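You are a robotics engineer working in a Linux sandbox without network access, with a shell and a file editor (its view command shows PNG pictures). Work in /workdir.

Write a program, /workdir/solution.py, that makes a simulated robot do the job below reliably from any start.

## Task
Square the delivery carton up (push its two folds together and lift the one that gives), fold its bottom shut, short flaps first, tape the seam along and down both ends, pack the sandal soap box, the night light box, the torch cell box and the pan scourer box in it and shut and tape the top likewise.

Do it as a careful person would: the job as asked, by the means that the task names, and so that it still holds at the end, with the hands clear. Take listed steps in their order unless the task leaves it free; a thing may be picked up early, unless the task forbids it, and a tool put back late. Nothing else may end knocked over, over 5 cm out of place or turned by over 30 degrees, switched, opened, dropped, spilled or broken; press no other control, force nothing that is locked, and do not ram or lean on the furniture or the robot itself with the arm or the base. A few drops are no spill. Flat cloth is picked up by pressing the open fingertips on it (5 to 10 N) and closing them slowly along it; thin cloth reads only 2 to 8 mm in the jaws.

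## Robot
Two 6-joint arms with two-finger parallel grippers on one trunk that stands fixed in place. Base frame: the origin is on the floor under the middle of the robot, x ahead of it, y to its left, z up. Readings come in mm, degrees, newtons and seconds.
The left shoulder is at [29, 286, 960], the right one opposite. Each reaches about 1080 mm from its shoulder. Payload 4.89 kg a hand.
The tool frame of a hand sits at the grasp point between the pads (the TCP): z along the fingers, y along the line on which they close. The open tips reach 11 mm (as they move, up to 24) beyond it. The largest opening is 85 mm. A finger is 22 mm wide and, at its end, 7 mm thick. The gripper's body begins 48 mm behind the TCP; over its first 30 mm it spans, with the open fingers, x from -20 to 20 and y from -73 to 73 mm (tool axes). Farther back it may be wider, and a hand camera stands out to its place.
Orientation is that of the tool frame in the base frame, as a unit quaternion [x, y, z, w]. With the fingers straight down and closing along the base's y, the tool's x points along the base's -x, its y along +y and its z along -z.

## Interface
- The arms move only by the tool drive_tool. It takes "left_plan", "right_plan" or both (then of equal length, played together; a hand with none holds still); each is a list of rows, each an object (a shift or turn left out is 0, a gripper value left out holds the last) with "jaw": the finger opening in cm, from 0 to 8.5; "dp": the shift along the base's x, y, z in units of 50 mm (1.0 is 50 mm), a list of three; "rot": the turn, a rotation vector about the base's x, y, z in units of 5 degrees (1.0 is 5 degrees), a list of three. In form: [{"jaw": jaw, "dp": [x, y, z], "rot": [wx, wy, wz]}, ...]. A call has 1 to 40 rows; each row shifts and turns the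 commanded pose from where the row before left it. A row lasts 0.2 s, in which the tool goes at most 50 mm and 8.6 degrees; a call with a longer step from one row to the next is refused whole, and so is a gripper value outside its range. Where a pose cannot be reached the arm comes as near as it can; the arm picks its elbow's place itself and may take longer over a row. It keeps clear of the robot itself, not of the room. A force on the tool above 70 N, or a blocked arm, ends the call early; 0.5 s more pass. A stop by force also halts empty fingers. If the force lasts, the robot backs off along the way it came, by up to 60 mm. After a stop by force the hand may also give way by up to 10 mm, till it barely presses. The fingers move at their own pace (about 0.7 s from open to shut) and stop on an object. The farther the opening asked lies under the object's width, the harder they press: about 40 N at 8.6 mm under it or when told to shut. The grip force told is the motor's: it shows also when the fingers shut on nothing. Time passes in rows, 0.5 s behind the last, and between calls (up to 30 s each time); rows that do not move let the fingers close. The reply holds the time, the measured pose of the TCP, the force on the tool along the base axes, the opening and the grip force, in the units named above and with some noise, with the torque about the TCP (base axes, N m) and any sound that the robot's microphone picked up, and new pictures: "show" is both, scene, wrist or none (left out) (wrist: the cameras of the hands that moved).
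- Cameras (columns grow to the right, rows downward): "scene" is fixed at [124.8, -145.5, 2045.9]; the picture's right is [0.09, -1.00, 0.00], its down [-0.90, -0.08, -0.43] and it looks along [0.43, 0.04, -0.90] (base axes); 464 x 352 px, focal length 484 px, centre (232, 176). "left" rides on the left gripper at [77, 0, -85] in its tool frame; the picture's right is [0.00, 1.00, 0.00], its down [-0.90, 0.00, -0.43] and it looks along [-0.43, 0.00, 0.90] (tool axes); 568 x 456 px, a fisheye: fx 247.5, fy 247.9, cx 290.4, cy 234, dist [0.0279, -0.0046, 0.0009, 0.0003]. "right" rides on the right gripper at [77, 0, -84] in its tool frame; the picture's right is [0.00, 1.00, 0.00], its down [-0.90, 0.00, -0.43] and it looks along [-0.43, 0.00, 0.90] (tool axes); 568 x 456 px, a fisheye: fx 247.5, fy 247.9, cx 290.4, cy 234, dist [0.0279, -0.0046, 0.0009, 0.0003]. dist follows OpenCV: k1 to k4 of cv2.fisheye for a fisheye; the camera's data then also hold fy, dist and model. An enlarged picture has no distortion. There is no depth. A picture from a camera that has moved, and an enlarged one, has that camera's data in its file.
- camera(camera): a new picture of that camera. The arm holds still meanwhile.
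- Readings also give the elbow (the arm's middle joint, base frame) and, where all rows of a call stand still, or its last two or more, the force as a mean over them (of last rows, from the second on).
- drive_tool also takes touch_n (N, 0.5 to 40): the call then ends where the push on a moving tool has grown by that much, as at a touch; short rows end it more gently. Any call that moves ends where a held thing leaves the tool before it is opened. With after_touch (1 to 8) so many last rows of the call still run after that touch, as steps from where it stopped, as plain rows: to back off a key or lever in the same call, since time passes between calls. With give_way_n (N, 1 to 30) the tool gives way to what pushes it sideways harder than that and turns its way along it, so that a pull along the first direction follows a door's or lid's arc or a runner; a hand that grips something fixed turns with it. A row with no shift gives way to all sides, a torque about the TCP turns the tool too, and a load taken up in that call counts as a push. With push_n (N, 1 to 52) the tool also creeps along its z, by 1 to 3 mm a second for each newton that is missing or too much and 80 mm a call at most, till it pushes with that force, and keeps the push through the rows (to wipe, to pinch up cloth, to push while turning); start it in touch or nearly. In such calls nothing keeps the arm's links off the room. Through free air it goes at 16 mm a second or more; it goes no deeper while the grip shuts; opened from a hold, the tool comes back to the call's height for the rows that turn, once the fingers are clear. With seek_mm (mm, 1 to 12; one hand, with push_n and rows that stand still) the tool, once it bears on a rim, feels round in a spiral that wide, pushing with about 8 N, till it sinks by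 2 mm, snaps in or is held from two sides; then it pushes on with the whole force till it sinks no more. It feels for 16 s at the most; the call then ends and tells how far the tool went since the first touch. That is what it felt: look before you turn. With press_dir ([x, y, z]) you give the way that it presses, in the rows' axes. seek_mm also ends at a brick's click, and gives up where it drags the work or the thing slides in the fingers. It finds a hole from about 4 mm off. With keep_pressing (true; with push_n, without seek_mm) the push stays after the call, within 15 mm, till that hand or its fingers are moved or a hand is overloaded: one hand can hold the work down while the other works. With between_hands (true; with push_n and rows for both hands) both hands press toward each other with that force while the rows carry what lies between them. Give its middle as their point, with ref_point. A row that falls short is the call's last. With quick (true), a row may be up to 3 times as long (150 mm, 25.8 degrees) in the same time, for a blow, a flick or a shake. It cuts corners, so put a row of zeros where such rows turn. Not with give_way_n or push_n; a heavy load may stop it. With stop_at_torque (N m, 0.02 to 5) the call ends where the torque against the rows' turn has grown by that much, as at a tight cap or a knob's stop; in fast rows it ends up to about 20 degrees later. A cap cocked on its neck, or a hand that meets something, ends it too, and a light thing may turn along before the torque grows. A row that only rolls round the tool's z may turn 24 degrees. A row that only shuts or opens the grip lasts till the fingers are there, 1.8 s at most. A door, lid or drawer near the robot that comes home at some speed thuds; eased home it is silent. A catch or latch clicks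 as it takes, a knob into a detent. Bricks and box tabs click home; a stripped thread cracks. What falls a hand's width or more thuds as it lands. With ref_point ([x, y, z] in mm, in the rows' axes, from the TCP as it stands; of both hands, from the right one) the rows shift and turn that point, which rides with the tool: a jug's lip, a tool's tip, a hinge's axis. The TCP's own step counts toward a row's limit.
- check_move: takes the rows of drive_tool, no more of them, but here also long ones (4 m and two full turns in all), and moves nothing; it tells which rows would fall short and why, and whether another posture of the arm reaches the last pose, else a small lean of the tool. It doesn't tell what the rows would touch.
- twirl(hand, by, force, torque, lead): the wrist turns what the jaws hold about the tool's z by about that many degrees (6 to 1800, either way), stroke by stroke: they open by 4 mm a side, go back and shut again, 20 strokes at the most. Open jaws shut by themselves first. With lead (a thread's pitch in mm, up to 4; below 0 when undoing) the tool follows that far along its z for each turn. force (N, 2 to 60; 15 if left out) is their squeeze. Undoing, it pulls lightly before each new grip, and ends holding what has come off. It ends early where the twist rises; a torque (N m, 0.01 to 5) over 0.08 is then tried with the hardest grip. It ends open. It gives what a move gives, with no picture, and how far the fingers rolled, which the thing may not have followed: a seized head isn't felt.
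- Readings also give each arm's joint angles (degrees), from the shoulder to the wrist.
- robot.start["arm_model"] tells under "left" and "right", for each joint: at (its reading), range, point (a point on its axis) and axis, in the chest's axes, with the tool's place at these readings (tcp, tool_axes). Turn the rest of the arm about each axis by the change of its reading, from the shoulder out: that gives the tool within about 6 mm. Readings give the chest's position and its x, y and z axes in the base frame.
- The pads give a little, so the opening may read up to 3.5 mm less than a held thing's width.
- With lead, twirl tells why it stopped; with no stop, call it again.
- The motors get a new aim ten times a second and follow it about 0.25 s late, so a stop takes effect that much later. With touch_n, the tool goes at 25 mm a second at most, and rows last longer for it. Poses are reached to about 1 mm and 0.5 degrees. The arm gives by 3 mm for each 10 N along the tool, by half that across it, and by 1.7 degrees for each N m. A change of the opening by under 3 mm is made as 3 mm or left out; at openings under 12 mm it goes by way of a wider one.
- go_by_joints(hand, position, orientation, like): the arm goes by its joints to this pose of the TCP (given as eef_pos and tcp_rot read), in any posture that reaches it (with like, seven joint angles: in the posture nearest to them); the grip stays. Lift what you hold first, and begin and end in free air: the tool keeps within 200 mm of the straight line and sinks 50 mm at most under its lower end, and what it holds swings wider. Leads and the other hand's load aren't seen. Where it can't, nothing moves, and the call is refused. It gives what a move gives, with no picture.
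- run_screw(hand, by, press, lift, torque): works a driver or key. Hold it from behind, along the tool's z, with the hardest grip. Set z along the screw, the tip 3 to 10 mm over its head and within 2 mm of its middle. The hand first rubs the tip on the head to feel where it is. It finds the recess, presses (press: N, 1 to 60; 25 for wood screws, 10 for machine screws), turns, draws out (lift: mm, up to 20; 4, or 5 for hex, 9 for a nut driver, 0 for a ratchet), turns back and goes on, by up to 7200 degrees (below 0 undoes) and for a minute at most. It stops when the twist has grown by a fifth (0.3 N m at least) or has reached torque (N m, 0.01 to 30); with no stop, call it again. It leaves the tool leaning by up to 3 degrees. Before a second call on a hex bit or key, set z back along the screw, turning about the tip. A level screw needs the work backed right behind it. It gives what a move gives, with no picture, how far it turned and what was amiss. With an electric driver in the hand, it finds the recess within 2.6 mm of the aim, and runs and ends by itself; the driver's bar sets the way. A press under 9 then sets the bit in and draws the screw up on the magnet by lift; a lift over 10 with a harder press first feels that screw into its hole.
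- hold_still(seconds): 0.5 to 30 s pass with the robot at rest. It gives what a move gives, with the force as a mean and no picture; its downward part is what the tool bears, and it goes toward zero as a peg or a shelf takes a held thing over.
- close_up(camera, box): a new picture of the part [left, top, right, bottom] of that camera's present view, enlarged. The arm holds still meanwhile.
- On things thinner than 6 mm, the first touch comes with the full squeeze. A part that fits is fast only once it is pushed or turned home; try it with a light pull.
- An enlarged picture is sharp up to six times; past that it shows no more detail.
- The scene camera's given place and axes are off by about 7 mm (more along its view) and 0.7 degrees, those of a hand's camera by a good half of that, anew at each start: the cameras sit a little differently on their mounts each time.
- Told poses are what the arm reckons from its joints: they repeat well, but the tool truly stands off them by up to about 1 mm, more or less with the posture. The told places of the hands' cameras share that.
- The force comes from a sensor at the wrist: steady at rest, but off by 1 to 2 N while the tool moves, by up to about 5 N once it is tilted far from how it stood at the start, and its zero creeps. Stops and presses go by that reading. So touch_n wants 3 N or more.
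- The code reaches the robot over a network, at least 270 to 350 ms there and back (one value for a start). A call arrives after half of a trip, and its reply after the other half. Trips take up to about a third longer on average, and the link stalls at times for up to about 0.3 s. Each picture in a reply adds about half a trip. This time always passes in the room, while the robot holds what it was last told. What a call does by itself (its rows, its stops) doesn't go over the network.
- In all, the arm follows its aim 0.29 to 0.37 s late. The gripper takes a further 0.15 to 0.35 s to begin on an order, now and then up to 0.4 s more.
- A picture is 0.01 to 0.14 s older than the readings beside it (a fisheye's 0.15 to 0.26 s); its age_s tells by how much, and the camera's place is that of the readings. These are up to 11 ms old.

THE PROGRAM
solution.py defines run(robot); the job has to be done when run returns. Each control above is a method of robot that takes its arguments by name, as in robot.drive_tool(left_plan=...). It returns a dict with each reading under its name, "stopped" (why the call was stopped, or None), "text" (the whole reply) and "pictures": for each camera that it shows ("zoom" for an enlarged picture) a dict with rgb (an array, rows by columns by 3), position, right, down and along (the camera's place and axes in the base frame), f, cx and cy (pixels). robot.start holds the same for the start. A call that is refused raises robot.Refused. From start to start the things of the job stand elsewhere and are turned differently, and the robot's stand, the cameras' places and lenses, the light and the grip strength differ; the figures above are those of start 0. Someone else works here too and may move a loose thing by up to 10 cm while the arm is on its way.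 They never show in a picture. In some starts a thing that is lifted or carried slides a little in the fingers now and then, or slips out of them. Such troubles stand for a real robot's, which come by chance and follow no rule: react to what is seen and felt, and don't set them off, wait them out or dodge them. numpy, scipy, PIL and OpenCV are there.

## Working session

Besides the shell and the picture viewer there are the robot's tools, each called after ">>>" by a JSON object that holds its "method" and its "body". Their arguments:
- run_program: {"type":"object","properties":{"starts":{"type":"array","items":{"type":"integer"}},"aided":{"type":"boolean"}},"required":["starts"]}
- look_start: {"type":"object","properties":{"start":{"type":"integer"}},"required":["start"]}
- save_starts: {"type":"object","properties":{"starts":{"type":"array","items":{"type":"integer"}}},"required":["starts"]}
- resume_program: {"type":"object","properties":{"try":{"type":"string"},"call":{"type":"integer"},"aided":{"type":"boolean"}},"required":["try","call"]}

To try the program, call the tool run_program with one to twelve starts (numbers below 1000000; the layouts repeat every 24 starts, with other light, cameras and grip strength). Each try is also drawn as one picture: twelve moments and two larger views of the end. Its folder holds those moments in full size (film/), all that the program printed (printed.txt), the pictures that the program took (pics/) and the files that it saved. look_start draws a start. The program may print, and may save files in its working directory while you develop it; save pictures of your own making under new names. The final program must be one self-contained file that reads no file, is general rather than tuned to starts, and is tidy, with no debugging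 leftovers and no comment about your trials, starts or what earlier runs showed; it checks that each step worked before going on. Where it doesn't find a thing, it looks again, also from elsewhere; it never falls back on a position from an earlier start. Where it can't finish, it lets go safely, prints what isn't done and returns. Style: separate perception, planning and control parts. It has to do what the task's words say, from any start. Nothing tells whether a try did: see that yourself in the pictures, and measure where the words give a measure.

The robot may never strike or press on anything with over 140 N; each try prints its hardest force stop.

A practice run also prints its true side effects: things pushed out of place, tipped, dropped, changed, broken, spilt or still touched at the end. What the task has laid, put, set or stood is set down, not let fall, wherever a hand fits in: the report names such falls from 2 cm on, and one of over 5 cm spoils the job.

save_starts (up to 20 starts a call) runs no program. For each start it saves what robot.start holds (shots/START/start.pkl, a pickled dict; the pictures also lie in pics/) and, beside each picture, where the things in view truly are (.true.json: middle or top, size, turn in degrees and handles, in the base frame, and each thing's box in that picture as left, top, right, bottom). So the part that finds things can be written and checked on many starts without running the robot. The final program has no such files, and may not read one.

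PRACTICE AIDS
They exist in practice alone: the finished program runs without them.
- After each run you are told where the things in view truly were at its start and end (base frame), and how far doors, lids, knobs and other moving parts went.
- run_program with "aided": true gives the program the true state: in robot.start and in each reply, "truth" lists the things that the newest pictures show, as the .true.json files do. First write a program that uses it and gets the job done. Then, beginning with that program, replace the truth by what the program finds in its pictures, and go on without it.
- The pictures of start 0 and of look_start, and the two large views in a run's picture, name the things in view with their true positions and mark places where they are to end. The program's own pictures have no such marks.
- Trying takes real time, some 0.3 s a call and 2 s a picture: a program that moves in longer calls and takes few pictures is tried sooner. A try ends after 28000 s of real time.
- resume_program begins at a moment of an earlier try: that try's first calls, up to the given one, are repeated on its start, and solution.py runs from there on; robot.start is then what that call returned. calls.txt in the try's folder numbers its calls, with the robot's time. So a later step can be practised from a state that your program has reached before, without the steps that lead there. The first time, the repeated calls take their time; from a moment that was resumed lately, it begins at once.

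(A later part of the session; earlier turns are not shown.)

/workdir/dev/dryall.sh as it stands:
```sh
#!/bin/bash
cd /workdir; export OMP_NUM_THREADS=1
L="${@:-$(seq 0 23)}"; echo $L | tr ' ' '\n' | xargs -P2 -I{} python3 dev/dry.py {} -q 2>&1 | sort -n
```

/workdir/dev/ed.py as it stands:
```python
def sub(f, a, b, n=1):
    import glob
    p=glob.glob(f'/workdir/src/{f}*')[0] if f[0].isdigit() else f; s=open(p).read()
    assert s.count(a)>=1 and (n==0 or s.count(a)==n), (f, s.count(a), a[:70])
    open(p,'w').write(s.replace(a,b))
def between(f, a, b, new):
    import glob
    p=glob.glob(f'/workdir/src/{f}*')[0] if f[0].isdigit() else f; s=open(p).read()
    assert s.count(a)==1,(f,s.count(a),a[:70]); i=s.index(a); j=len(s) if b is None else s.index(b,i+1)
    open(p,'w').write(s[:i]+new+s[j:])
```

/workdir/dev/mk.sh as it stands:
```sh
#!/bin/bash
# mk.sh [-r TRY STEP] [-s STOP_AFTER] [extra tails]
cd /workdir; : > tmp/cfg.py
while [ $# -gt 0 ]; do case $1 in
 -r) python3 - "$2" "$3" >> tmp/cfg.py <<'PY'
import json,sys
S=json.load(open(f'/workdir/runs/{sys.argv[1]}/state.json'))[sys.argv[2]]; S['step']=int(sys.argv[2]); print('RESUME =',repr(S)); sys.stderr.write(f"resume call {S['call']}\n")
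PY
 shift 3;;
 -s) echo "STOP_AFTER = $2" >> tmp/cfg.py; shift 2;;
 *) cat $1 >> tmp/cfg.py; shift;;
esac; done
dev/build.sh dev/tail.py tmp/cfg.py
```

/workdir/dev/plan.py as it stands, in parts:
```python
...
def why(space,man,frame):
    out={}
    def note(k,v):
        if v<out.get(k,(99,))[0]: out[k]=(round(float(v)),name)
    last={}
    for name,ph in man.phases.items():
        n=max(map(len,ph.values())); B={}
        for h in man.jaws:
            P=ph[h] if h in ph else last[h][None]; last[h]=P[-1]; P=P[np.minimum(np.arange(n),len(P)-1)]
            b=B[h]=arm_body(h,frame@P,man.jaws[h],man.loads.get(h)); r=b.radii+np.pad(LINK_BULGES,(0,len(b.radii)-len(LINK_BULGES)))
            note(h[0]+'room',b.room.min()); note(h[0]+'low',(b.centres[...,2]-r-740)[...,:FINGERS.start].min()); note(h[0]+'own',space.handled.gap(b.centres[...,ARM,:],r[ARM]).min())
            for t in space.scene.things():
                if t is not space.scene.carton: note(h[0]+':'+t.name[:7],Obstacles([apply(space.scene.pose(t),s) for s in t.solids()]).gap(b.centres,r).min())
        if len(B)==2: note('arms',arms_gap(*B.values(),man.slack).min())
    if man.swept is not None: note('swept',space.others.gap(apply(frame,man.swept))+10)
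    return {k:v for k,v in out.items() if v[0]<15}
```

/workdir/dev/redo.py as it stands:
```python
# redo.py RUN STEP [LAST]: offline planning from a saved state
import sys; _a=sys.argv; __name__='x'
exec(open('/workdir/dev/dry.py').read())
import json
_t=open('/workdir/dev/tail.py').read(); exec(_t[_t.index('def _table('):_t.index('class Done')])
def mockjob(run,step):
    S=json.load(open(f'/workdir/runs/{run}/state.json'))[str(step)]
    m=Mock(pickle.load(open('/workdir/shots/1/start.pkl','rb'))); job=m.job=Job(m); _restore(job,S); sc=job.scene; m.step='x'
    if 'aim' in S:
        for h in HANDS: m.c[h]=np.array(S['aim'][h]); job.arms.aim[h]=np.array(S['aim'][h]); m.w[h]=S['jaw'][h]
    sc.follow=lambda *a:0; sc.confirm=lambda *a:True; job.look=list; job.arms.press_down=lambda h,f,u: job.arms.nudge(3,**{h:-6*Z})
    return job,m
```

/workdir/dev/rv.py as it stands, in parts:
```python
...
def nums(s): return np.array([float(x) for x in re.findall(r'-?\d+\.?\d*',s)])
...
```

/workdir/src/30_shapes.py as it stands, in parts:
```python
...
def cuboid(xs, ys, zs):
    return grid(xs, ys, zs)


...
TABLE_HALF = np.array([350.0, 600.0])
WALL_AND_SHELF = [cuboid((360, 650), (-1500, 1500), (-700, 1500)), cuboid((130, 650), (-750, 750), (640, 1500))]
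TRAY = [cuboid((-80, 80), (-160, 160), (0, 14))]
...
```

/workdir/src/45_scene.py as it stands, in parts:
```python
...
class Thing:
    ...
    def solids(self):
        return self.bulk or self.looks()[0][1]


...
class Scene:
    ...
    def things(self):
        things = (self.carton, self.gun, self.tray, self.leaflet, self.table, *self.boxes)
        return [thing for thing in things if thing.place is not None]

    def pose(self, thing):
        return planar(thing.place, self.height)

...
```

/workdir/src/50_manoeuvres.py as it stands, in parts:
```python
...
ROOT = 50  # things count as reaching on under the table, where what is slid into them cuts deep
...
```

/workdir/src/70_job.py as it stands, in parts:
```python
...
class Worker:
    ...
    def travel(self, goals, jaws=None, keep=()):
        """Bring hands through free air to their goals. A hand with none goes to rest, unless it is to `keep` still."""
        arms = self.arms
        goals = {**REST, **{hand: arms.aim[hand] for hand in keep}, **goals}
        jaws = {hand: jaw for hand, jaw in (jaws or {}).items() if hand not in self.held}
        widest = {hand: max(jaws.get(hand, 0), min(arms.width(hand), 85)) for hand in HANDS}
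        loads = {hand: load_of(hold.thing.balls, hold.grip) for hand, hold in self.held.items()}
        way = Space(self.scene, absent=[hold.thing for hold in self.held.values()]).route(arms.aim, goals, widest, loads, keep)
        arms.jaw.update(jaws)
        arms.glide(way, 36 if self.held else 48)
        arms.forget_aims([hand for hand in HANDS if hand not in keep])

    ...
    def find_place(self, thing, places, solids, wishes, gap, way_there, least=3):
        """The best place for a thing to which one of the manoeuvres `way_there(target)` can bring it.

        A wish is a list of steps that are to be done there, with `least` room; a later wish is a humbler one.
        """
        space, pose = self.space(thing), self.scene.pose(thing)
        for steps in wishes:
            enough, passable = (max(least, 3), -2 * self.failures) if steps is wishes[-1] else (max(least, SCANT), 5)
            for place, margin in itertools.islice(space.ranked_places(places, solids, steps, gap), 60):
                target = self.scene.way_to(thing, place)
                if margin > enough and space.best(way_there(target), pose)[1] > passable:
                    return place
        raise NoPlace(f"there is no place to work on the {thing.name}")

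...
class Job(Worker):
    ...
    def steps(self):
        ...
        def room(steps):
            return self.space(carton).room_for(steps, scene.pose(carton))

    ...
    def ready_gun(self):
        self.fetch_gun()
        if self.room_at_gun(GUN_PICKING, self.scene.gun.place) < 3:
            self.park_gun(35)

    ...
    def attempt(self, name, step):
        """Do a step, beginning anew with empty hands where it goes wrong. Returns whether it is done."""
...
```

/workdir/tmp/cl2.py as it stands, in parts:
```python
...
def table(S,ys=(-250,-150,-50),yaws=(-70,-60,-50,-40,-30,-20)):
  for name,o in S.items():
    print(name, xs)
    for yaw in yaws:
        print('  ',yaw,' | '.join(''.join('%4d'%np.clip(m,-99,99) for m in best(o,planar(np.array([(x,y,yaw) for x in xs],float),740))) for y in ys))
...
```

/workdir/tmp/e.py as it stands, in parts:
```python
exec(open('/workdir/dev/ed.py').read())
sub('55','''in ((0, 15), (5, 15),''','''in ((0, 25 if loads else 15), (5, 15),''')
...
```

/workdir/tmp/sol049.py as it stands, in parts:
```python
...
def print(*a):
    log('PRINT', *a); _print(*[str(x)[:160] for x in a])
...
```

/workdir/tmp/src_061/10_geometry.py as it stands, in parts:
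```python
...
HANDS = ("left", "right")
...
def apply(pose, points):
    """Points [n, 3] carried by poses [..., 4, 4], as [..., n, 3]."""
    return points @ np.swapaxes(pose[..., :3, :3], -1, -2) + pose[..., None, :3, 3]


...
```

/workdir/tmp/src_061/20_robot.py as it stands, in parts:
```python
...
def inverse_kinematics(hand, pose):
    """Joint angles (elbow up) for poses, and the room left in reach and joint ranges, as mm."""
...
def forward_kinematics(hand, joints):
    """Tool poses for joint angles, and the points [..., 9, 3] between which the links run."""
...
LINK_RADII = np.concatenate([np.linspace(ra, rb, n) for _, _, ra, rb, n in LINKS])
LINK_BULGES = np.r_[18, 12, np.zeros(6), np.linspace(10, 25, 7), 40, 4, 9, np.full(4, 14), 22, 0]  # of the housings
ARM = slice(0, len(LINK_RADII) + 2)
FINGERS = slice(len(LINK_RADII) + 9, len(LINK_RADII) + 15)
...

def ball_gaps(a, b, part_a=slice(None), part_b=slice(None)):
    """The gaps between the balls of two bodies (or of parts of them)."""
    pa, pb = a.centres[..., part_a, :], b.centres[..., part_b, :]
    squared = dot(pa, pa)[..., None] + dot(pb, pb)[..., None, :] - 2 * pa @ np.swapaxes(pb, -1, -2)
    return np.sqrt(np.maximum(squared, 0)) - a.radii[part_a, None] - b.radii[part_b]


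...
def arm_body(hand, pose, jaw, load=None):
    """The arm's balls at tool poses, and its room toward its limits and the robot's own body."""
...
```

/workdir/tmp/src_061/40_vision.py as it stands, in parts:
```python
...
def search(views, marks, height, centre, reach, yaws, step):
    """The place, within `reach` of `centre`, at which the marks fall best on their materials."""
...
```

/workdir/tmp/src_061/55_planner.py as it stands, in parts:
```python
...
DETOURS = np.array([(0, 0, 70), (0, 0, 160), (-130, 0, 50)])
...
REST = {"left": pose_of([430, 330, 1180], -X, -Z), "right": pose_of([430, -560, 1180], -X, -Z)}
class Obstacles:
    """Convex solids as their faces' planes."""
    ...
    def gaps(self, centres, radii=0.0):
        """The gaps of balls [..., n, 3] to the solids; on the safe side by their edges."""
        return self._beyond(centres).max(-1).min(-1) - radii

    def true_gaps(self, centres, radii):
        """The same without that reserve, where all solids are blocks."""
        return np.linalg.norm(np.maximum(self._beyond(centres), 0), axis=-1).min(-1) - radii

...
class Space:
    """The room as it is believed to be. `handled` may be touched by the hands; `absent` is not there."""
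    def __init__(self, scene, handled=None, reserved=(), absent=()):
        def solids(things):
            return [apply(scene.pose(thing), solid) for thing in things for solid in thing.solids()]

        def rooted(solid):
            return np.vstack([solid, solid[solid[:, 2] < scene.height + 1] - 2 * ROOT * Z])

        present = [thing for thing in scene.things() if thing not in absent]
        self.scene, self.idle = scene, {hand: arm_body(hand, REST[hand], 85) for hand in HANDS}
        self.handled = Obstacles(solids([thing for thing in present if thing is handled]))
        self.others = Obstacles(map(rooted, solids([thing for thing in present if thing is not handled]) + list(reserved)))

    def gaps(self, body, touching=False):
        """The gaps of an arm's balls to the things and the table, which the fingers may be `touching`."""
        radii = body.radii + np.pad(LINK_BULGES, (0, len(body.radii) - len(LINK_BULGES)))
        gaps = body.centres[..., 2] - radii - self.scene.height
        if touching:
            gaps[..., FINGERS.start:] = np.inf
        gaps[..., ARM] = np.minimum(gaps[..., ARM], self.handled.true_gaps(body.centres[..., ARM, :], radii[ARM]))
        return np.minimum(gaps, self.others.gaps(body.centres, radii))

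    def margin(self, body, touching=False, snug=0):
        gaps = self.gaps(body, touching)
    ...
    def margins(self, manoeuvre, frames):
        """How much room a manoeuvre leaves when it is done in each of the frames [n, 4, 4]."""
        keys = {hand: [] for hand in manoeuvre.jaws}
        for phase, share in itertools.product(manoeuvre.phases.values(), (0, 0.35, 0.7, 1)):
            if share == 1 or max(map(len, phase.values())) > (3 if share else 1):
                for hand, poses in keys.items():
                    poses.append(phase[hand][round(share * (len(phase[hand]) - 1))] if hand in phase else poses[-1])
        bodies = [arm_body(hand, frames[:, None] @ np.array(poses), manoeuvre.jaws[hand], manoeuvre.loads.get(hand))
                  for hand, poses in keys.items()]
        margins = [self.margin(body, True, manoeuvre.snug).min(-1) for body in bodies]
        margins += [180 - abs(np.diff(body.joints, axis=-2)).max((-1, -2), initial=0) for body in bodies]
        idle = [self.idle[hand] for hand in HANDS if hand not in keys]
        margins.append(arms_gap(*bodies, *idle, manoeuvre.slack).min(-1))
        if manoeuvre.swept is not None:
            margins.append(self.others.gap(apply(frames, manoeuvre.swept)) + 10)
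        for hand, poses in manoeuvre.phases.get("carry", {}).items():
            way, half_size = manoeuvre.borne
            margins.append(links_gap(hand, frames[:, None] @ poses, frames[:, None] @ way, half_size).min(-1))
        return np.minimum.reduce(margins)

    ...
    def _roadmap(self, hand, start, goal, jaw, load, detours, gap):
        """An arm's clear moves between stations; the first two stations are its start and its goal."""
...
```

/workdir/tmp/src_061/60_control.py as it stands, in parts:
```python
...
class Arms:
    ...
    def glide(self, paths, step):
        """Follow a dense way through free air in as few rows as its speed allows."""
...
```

View /workdir/runs/066_start82/film.png

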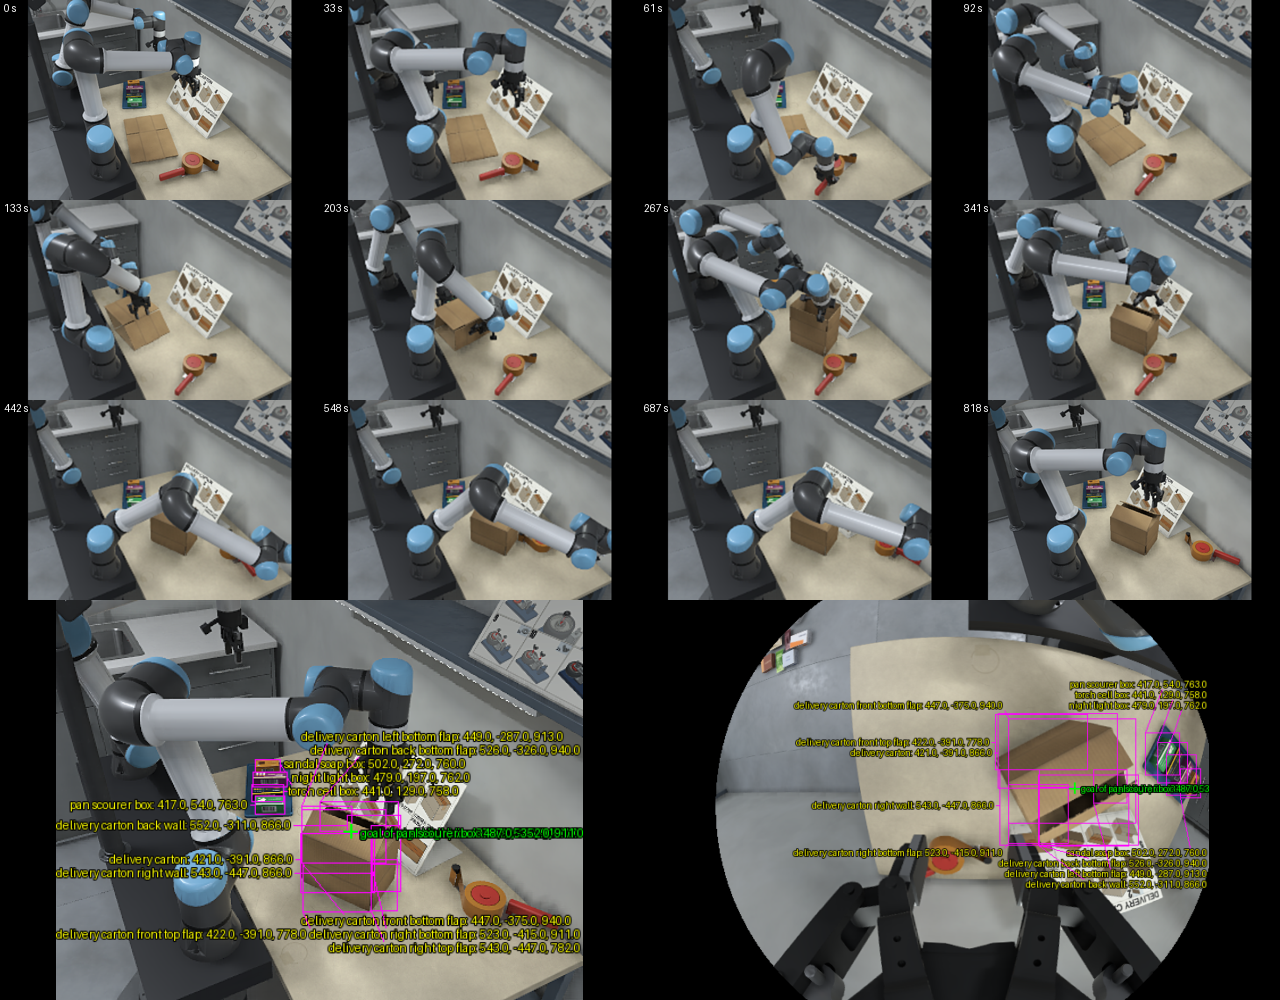

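```bash
cd /workdir && export OMP_NUM_THREADS=1 && cat > tmp/a82.py <<'E'
exec(open('/workdir/dev/rv.py').read())
job,m=mockjob('066_start82',7); sc=job.scene
t=open('/workdir/runs/066_start82/texts.txt').read()
O=Obstacles([apply(sc.pose(sc.table),s) for s in sc.table.solids()])
for blk in t.split('--- ')[1:]:
    n=int(blk.split()[0])
    if n<225: continue
    p=nums(re.search('right_eef_pos: (.*)',blk)[1]); q=nums(re.search('right_tcp_rot: (.*)',blk)[1])
    T=np.eye(4); T[:3,:3]=Rotation.from_quat(q).as_matrix(); T[:3,3]=p
    for w in (50,85):
        b=arm_body('right',T,w); g=O.gaps(b.centres,b.radii); print(n,p,w,round(g.min()),g.argmin()-len(LINK_RADII),b.centres[g.argmin()].round(), re.search('right_ft_force: (.*)',blk)[1], re.search('right_moment: (.*)',blk)[1])
print(sc.table.place)
E
python tmp/a82.py; sed -n '/def survey/,/def correct_height/p' src/45_scene.py; grep -n "def find_table" -A28 src/*.py | cut -d- -f3- | head -50; for r in runs/*_start{10,34,58,82,106}; do echo $r $(grep -h "      table" $r/log.txt 2>/dev/null | head -1); done
```

```text
230 [ 834.7 -714.6  859.9] 50 13 8 [ 863. -676.  925.] [-2.5, 2.2, -0.3] [-0.17, -0.02, 0.13]
230 [ 834.7 -714.6  859.9] 85 3 10 [ 877. -678.  894.] [-2.5, 2.2, -0.3] [-0.17, -0.02, 0.13]
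235 [ 835.  -717.4  943.9] 50 12 8 [ 864. -678. 1009.] [-1.3, -1.1, -0.1] [0.12, -0.02, 0.04]
235 [ 835.  -717.4  943.9] 85 3 10 [ 877. -681.  978.] [-1.3, -1.1, -0.1] [0.12, -0.02, 0.04]
239 [ 828.2 -714.7  860.7] 50 14 8 [ 863. -675.  923.] [0.1, -1.3, 1.1] [0.15, 0.06, 0.06]
239 [ 828.2 -714.7  860.7] 85 6 10 [ 874. -678.  891.] [0.1, -1.3, 1.1] [0.15, 0.06, 0.06]
244 [ 829.3 -716.5  965.1] 50 13 8 [ 863. -677. 1028.] [-4.3, -0.4, -1.2] [-0.03, -0.15, 0.21]
244 [ 829.3 -716.5  965.1] 85 6 10 [ 874. -680.  996.] [-4.3, -0.4, -1.2] [-0.03, -0.15, 0.21]
248 [ 828.5 -715.5  864.6] 50 14 8 [ 862. -676.  927.] [0.5, -0.9, 1.0] [0.1, 0.13, 0.0]
248 [ 828.5 -715.5  864.6] 85 6 10 [ 874. -679.  895.] [0.5, -0.9, 1.0] [0.1, 0.13, 0.0]
[ 543.4 -252.9   -1. ]
    def survey(self, views):
        """Find the table and all things, and learn the cameras' errors from the flat carton. Returns what is missing."""
        learn_table_hue(views)
        self.height = table_height_by_sight(views)
        self.table.place = table_place(views, self.height)
        if not self.discover(self.carton, views, calibrate=True):
            return [self.carton]
        self._find_slots(views)
        result = fit(views, [("card", lambda values: placed(tube_shape(FLAT), values[3])(values[:3]))],
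                     np.r_[self.carton.place, self.height], [25, 25, 12, 15], calibrate=True)
        self.carton.place, self.height = result.values[:3], result.values[3]
        self.table.place = table_place(views, self.height)
        missing = [thing for thing in (self.tray, self.gun, *self.boxes) if not self.discover(thing, views)]
        place, score = search(views, leaflet_marks, self.height, self.table.place[:2], 400, np.arange(-170, -9, 10), 16)
        if score < 0.4:
            return missing + [self.leaflet]
        self.leaflet.place, _ = search(views, leaflet_marks, self.height, place[:2], 20, place[2] + np.arange(-8, 9, 2), 4)
        return missing

    def correct_height(self, height, views):
runs/023_start10
runs/032_start10
runs/039_start34 table [ 543.4 -252.9 -1. ]
runs/042_start34 table [ 543.4 -252.9 -1. ]
runs/047_start58 table [ 535.4 -252.8 -1. ]
runs/052_start82 table [ 543.4 -252.9 -1. ]
runs/066_start82 table [ 543.4 -252.9 -1. ]
runs/061_start106 table [ 543.4 -252.9 -1. ]
```

```bash
cd /workdir && export OMP_NUM_THREADS=1 && cat > tmp/a89.py <<'E'
exec(open('/workdir/dev/rv.py').read())
job,m=mockjob('066_start89',5); sc=job.scene
_r=Space.route
def route(s,starts,goals,jaws,loads,still):
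    try: return _r(s,starts,goals,jaws,loads,still)
    except Failed:
        for h in HANDS:
            e=arm_body(h,np.array([starts[h],goals[h]]),jaws[h])
            print(h,jaws[h],starts[h][:3,3].round(),goals[h][:3,3].round(),e.joints.round(),e.room,s.gaps(e).min(-1),s.gaps(e).argmin(-1)-len(LINK_RADII))
            for gap in (15,4):
                rm=s._roadmap(h,starts[h],goals[h],jaws[h],None,np.vstack([DETOURS,np.random.default_rng(0).normal([-50,0,60],110,(12,3))]),gap)
                print(gap,np.isfinite(rm.lengths).sum(1),rm.remaining[0])
        raise
Space.route=route
job.ready_gun()
E
python tmp/a89.py 2>&1 | tail -20
```

```text
right 85 [ 386. -286. 1120.] [ 393. -652.  858.] [[ -28.  -36.  122.   81.   55. -100.]
 [ -83.    0.  150.  143.   46.   79.]] [49.3 30.5] [65.1 24.7] [-22 -22]
15 [12 10 12 12 12 12 12 12 12 12 12 12 10 10 10 10 10 12  0 10  0 10 10 10] inf
4 [13 11 13 13 13 13 13 13 13 13 13 13 11 11 11 11 11 13 11 11 13 11 11 11] inf
Traceback (most recent call last):
  File "/workdir/tmp/a89.py", line 15, in <module>
    job.ready_gun()
    ~~~~~~~~~~~~~^^
  File "<string>", line 2310, in ready_gun
  File "<string>", line 2299, in park_gun
  File "<string>", line 2296, in free_gun
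  File "<string>", line 2284, in slide_gun
  File "<string>", line 2153, in grip_gun
  File "<string>", line 1874, in approach
  File "<string>", line 1796, in travel
  File "/workdir/tmp/a89.py", line 5, in route
    try: return _r(s,starts,goals,jaws,loads,still)
                ~~^^^^^^^^^^^^^^^^^^^^^^^^^^^^^^^^^
  File "<string>", line 1479, in route
x.Failed: there is no clear way for the arms
```

```bash
cd /workdir && export OMP_NUM_THREADS=1 && cat > tmp/a89.py <<'E'
exec(open('/workdir/dev/rv.py').read())
job,m=mockjob('066_start89',5); sc=job.scene
s=Space(sc)
a=inverse_kinematics('right',REST['right'])[0]; b=np.array([-83,0,150,143,46,79.]); print(a)
t=np.linspace(0,1,25)[:,None]; P=forward_kinematics('right',(1-t)*a+t*b)[0]; B=arm_body('right',P,85)
print(B.room.round()); print(s.gaps(B).min(-1).round()); print(s.gaps(B).argmin(-1)-len(LINK_RADII)); print(P[::4,:3,3].round())
print(P[-1].round(2))
print((ball_gaps(B,B,slice(1,5),slice(17,None)).min((-1,-2))-22).round())
print([(t.name,t.place.round()) for t in sc.things()])
E
python tmp/a89.py 2>&1 | tail -30
```

```text
[-40.5 -15.9  98.1  82.2  90.  -40.5]
[129. 131. 134. 136. 139. 142. 144. 147. 150. 152. 153. 145. 136. 127. 119. 110. 101.  93.  84.  75.  67.  58.  49.  41.  32.]
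[44. 41. 38. 36. 33. 31. 28. 26. 23. 21. 19. 17. 15. 13. 11.  9.  6.  4.  1. -1.  4.  9. 14. 19. 24.]
[-22 -22 -22 -22 -22 -22 -22 -22 -22 -22 -22 -22 -22 -22 -22 -22 -22 -22 -22 -22 -22 -22 -22 -22 -22]
[[ 430. -560. 1180.]
 [ 444. -596. 1108.]
 [ 446. -626. 1040.]
 [ 437. -648.  978.]
 [ 424. -660.  927.]
 [ 408. -662.  887.]
 [ 393. -655.  861.]]
[[   0.7    0.3    0.7  393.2]
 [   0.2   -1.     0.2 -655.2]
 [   0.7    0.    -0.7  860.5]
 [   0.     0.     0.     1. ]]
[265. 258. 252. 245. 238. 232. 225. 219. 212. 205. 199. 192. 185. 175. 165. 155. 145. 136. 126. 116. 104.  91.  79.  66.  53.]
[('carton', array([ 410., -211., -100.])), ('tape gun', array([ 390., -653.,  375.])), ('tray', array([503., 106., 126.])), ('leaflet', array([ 778., -277.,  -90.])), ('table', array([ 566., -309.,   -1.])), ('torch cell box', array([536., 124., 128.])), ('sandal soap box', array([408.,  33., 127.])), ('night light box', array([468.,  85., 123.])), ('pan scourer box', array([596., 177., 123.]))]
```

```bash
cd /workdir && export OMP_NUM_THREADS=1 && cp -r src tmp/src_066 && python - <<'E'
exec(open('/workdir/dev/ed.py').read())
sub('55','''        def solids(things):
            return [apply(scene.pose(thing), solid) for thing in things for solid in thing.solids()]

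        def rooted(solid):
            return np.vstack([solid, solid[solid[:, 2] < scene.height + 1] - 2 * ROOT * Z])

        present = [thing for thing in scene.things() if thing not in absent]
        self.scene, self.idle = scene, {hand: arm_body(hand, REST[hand], 85) for hand in HANDS}
        self.handled = Obstacles(solids([thing for thing in present if thing is handled]))
        self.others = Obstacles(map(rooted, solids([thing for thing in present if thing is not handled]) + list(reserved)))

    def gaps(self, body, touching=False):
        """The gaps of an arm's balls to the things and the table, which the fingers may be `touching`."""
        radii = body.radii + np.pad(LINK_BULGES, (0, len(body.radii) - len(LINK_BULGES)))
        gaps = body.centres[..., 2] - radii - self.scene.height
        if touching:
            gaps[..., FINGERS.start:] = np.inf
        gaps[..., ARM] = np.minimum(gaps[..., ARM], self.handled.true_gaps(body.centres[..., ARM, :], radii[ARM]))
        return np.minimum(gaps, self.others.gaps(body.centres, radii))
''','''        def rooted(solid):
            return np.vstack([solid, solid[solid[:, 2] < scene.height + 1] - 2 * ROOT * Z])

        solids = [apply(scene.pose(thing), solid) for thing in scene.things() if thing not in (handled, *absent) for solid in thing.solids()]
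        self.scene, self.idle = scene, {hand: arm_body(hand, REST[hand], 85) for hand in HANDS}
        self.handled = Obstacles(handled.solids() if handled else [])  # in its own frame
        self.others = Obstacles(map(rooted, solids + list(reserved)))

    def gaps(self, body, touching=False):
        """The gaps of an arm's balls to the other things and the table, which the fingers may be `touching`."""
        radii = outer_radii(body)
        gaps = body.centres[..., 2] - radii - self.scene.height
        if touching:
            gaps[..., FINGERS.start:] = np.inf
        gaps = np.minimum(gaps, self.others.gaps(body.centres, radii))
        gaps[..., :2] = self.others.true_gaps(body.centres[..., :2, :], radii[:2])  # the shoulder has no way round things
        return gaps
''')
sub('55','''        """How much room a manoeuvre leaves when it is done in each of the frames [n, 4, 4]."""''','''        """How much room a manoeuvre leaves when the handled thing lies in each of the frames [n, 4, 4]."""''')
sub('55','''        margins += [180 - abs(''','''        margins += [self.handled.true_gaps(apply(np.linalg.inv(frames)[:, None], body.centres[..., ARM, :]), outer_radii(body)[ARM]).min((1, 2))
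                    for body in bodies]
        margins += [180 - abs(''')
sub('20','''def ball_gaps(''','''def outer_radii(body):
    return body.radii + np.pad(LINK_BULGES, (0, len(body.radii) - len(LINK_BULGES)))


def ball_gaps(''')
sub('30','cuboid((360, 650), (-1500, 1500)','cuboid((335, 650), (-1500, 1500)')
sub('70','arms.glide(way, 36 if self.held else 48)','arms.glide(way, (36 if self.held else 48) / (1 + self.failures / 2))')
sub('70','(max(least, 3), -2 * self.failures)','(max(least, 3 - self.failures), -2 * self.failures)')
E
grep -n "def apply" -A5 src/10_geometry.py; grep -n "least=3" src/*.py; sed -n '/^class Arms/,/^class Roller/p' src/60_control.py
```

```text
71:def apply(pose, points):
72-    """Points [n, 3] carried by poses [..., 4, 4], as [..., n, 3]."""
73-    return points @ np.swapaxes(pose[..., :3, :3], -1, -2) + pose[..., None, :3, 3]
74-
75-
76-def difference(a, b):
src/70_job.py:164:    def find_place(self, thing, places, solids, wishes, gap, way_there, least=3):
src/70_job.py:332:    def carry(self, turns, middle, solids, wishes, least=3, aside=0):
class Arms:
    """Drives both tools along lists of poses and keeps the latest readings."""

    def __init__(self, robot):
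        self.robot, self.reply = robot, robot.start
        self.aim = {hand: self.measured(hand) for hand in HANDS}
        self.jaw = {hand: 85.0 for hand in HANDS}
        self.carrying = set()
        self.sounds = ""

    def measured(self, hand):
        pose = shift(self.reply[f"{hand}_eef_pos"])
        pose[:3, :3] = Rotation.from_quat(self.reply[f"{hand}_tcp_rot"]).as_matrix()
        return pose

    def force(self, hand):
        return np.array(self.reply[f"{hand}_ft_force"], float)

    def width(self, hand):
        return self.reply[f"{hand}_width"]

    def grips(self, hand):
        return self.reply[f"{hand}_finger_force"] > 5 and self.width(hand) > 12

    def picture(self, camera):
        return self.robot.camera(camera=camera)["pictures"][camera]

    def wait(self, seconds):
        self.reply = self.robot.hold_still(seconds=seconds)

    def set_jaws(self, **jaws):
        self.jaw.update(jaws)
        self.move({hand: self.aim[hand][None] for hand in jaws}, settle=2)

    def nudge(self, step=10, touch=None, **shifts):
        return self.move({hand: moved(self.aim[hand][None], by) for hand, by in shifts.items()}, step, touch, settle=2)

    def move(self, paths, step=25, touch=None, settle=0):
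        """Take the hands through their poses, in step with each other. Returns whether a touch ended it."""
        rows, goal_of_row = {hand: [] for hand in paths}, []
        for k in range(max(map(len, paths.values()))):
            goals = {hand: path[min(k, len(path) - 1)] for hand, path in paths.items()}
            count = max(1, math.ceil(max(rows_between(self.aim[hand], goals[hand], step) for hand in paths)))
            for hand, goal in goals.items():
                move, rotvec = difference(self.aim[hand], goal)
                rows[hand] += [self._row(hand, move / count, rotvec / count)] * count
            self.aim.update(goals)
            goal_of_row += [k] * count
        for hand in paths:
            rows[hand] += [self._row(hand, 0 * Z, 0 * Z)] * settle
        goal_of_row += goal_of_row[-1:] * settle
        for first in range(0, len(goal_of_row), 40):
            stop = self._drive({hand: plan[first:first + 40] for hand, plan in rows.items()}, touch)
            if stop and "held thing left" in stop:
                row, hand = re.search(r"row (\d+) \((\w+) hand", stop).groups()
                if hand in self.carrying:
                    raise Slipped(f"what the {hand} hand held has slipped out")
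                k = goal_of_row[min(first + int(row), len(goal_of_row)) - 1]
                return self.move({hand: path[min(k, len(path) - 1):] for hand, path in paths.items()}, step, touch, settle)
            if stop and touch and "changed by" in stop:
                return True
            if stop:
                raise Failed(stop)
        for hand in paths:
            if rows_between(self.aim[hand], self.measured(hand), 30) > 1:
                self.forget_aims()
                raise Failed(f"the {hand} hand did not get where it was sent")
        return False

    def glide(self, paths, step):
        """Follow a dense way through free air in as few rows as its speed allows."""
        kept, last = [], 0
        for k in range(1, len(paths["left"])):
            if k - 1 > last and max(rows_between(path[last], path[k], step) for path in paths.values()) > 1:
                last = k - 1
                kept.append(last)
        self.move({hand: path[kept + [-1]] for hand, path in paths.items()}, step, settle=2)

    def forget_aims(self, hands=HANDS):
        """Go on from where the tools are, as the robot does after a stop."""
        self.aim.update({hand: self.measured(hand) for hand in hands})

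    def press_down(self, hand, force, unloaded):
        """Lower a hand until it presses with about `force`; `unloaded` is the reading in free air. Returns how far it went."""
        top = self.aim[hand][2, 3]
        for _ in range(8):
            missing = force - (self.force(hand) - unloaded)[2]
            if missing < 3:
                return top - self.aim[hand][2, 3]
            self.nudge(3, **{hand: -Z * min(missing / 3, 5)})
        raise Failed(f"the {hand} hand finds nothing firm to press on")

    def _row(self, hand, move, rotvec):
        return {"jaw": float(self.jaw[hand]) / 10, "dp": (move / 50).tolist(), "rot": (rotvec / 5).tolist()}

    def _drive(self, rows, touch):
        options = {"touch_n": touch} if touch else {}
        self.reply = self.robot.drive_tool(**{f"{hand}_plan": plan for hand, plan in rows.items()}, **options)
        self.sounds += " ".join(re.findall(r"heard:.*", self.reply["text"]))
        stop = self.reply["stopped"] or " ".join(re.findall(r".*out of reach.*", self.reply["text"]))
        if stop:
            self.forget_aims()
        return stop


class Roller:
```

```bash
cd /workdir && export OMP_NUM_THREADS=1 && python - <<'E'
exec(open('/workdir/dev/ed.py').read())
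sub('70','least=3','least=0',2)
E
sed -i 's/space.handled.gap(b.centres\[...,ARM,:\],r\[ARM\])/space.handled.true_gaps(apply(np.linalg.inv(frame),b.centres[...,ARM,:]),r[ARM])/' dev/plan.py
dev/mk.sh && (time python dev/redo.py 066_start85 3 5 2>&1 | tail -8) & (sleep 3; cd /workdir; python dev/redo.py 066_start89 5 5 2>&1 | tail -8); wait; cp tmp/dry.txt tmp/dry_old.txt; cat tmp/dry_old.txt | cut -c1-330
```

```text
2611 solution.py
0 ok t821 calls231 pics76 cpu31 squa[713,-224,-41] stan[563,-124,-40] lay [538,-149,-50] set [588,-99,-40] {}
1 ok t858 calls236 pics76 cpu19 squa[514,-164,-90] stan[514,-189,-40] lay [539,-214,-70] set [539,-239,-50] {}
2 ok t861 calls233 pics76 cpu31 squa[492,-1,-80] stan[517,-101,-40] lay [467,-101,-60] set [517,-76,-30] {}
3 ok t954 calls274 pics90 cpu70 GUN[40,-80,30] squa[380,-195,-80] stan[380,-195,-80] tape~[405,-120,-20] lay [430,-145,-70] set [430,-145,-60] tape~[380,-120,-20] {'room': (-2, 'tape the ')} tape the :roll=-1
4 ok t856 calls234 pics76 cpu41 squa[743,-186,-57] stan[618,-161,-50] lay [618,-211,-70] set [693,-186,-40] {}
5 ok t865 calls241 pics80 cpu56 squa[626,-128,-30] stan[601,-253,-50] lay [601,-178,-90] set [626,-178,-40] {}
6 ok t842 calls232 pics76 cpu27 squa[559,-249,-79] stan[559,-249,-50] lay [559,-199,-70] set [559,-199,-50] {}
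7 ok t846 calls234 pics76 cpu27 squa[471,-170,-69] stan[471,-220,-40] lay [446,-170,-70] set [496,-170,-40] {}
8 ok t853 calls235 pics76 cpu28 squa[614,-123,-72] stan[564,-123,-40] lay [589,-173,-70] set [589,-173,-50] {}
9 ok t853 calls235 pics76 cpu35 squa[767,-183,-53] stan[617,-183,-50] lay [667,-183,-80] set [692,-183,-40] {}
10 ok t938 calls263 pics86 cpu79 GUN[20,-80,30] squa[354,-194,-80] stan~[404,-169,-80] stan[454,-294,-50] lay [404,-219,-70] set [454,-219,-40] {}
11 ok t951 calls264 pics88 cpu99 squa[843,-145,-70] stan[718,-145,-80] tape~[718,-170,-40] lay ~[693,-170,-70] lay [668,-195,-80] set [718,-170,-40] {}
12 ok t994 calls278 pics92 cpu120 squa[795,-154,-90] stan[745,-154,-90] tape~[720,-104,-40] lay ~[695,-104,-80] lay [670,-129,-90] set [720,-104,-40] pack~[695,-79,-90] tape~[745,-154,-40] {}
13 ok t984 calls284 pics96 cpu114 squa[329,-214,-80] stan~[454,-264,-50] stan[454,-264,-60] tape~[454,-239,-40] lay ~[404,-239,-70] lay [429,-264,-90] set [429,-239,-90] tape~[479,-289,-50] {}
14 ok t861 calls234 pics76 cpu24 squa[625,-211,-65] stan[600,-236,-50] lay [575,-261,-60] set [600,-261,-50] {}
15 ok t879 calls245 pics78 cpu39 GUN[40,-80,15] squa[427,-229,-93] stan[402,-129,-20] lay [427,-179,-80] set [502,-229,-50] {}
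16 ok t1027 calls295 pics98 cpu241 squa[797,-258,-60] GUN[40,-40,-30] stan[747,-208,-80] tape~[747,-233,-40] lay ~[747,-233,-80] lay [747,-258,-70] set ~[722,-283,-70] set [747,-233,-60] tape~[747,-258,-40] {} tape the :squeeze=5
17 ok t927 calls257 pics82 cpu74 GUN[20,-20,30] squa[410,-221,-97] stan~[410,-221,-80] stan[485,-371,-60] lay [485,-246,-90] set [510,-271,-50] {}
18 ok t857 calls234 pics76 cpu56 squa[720,-167,-54] stan[620,-167,-50] lay [620,-167,-70] set [695,-167,-40] {}
19 ok t950 calls266 pics88 cpu210 squa[786,-171,-64] stan[736,-221,-80] tape~[711,-221,-30] lay ~[736,-246,-80] lay [711,-246,-70] set [736,-221,-60] tape~[736,-221,-30] {}
20 ok t875 calls245 pics78 cpu61 GUN[0,0,15] squa[453,-257,-101] stan[478,-407,-60] lay [428,-332,-90] set [478,-182,-40] {'room': (2, 'tape the ')}
21 ok t913 calls255 pics82 cpu39 GUN[0,-40,15] squa[606,-220,-100] stan[581,-270,-50] lay [581,-245,-70] set [656,-195,-50] {}
22 ok t984 calls283 pics96 cpu151 squa[811,-180,-70] stan[711,-180,-80] tape~[736,-130,-40] lay ~[686,-105,-80] lay [686,-155,-80] set [736,-105,-40] pack~[736,-80,-80] tape~[736,-130,-40] {}
23 ok t872 calls234 pics76 cpu43 squa[580,-166,-112] stan[480,-391,-60] lay [455,-291,-90] set [530,-291,-50] {}
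real	0m0.327s
user	0m0.248s
sys	0m0.038s
```

```bash
cd /workdir && export OMP_NUM_THREADS=1 && cat > tmp/go.py <<'E'
import sys; A=sys.argv[1:]
exec(open('/workdir/dev/rv.py').read())
job,m=mockjob(A[0],int(A[1])); sc=job.scene
for name,step in job.steps()[int(A[1]):int(A[2])+1]:
    m.step=name; t=time.time(); ok=job.attempt(name,step); print(name,ok,sc.carton.place.round(),sc.gun.place.round(),'%.0fs'%(time.time()-t),flush=True)
    if not ok: break
E
python tmp/go.py 066_start85 3 7 2>&1 | tail -12 & python tmp/go.py 066_start89 5 7 2>&1 | tail -8; wait; nohup dev/dryall.sh > tmp/dry.txt 2>&1 &
```

```text
tape the bottom True [ 460. -236.  -40.] [ 390. -653.  375.] 4s
lay the carton on its side True [ 510. -211.  -80.] [ 390. -653.  375.] 22s
set the carton on its bottom True [ 510. -261.  -50.] [ 390. -653.  375.] 1s
stand the carton up True [ 409. -263.  -80.] [ 347. -631.   17.] 18s
fold the bottom shut True [ 409. -263.  -80.] [ 347. -631.   17.] 1s
tape the bottom True [ 459. -238.  -40.] [ 347. -631.   17.] 3s
lay the carton on its side True [ 409. -263.  -80.] [ 347. -631.   17.] 39s
set the carton on its bottom True [ 484. -238.  -50.] [ 347. -631.   17.] 3s
```

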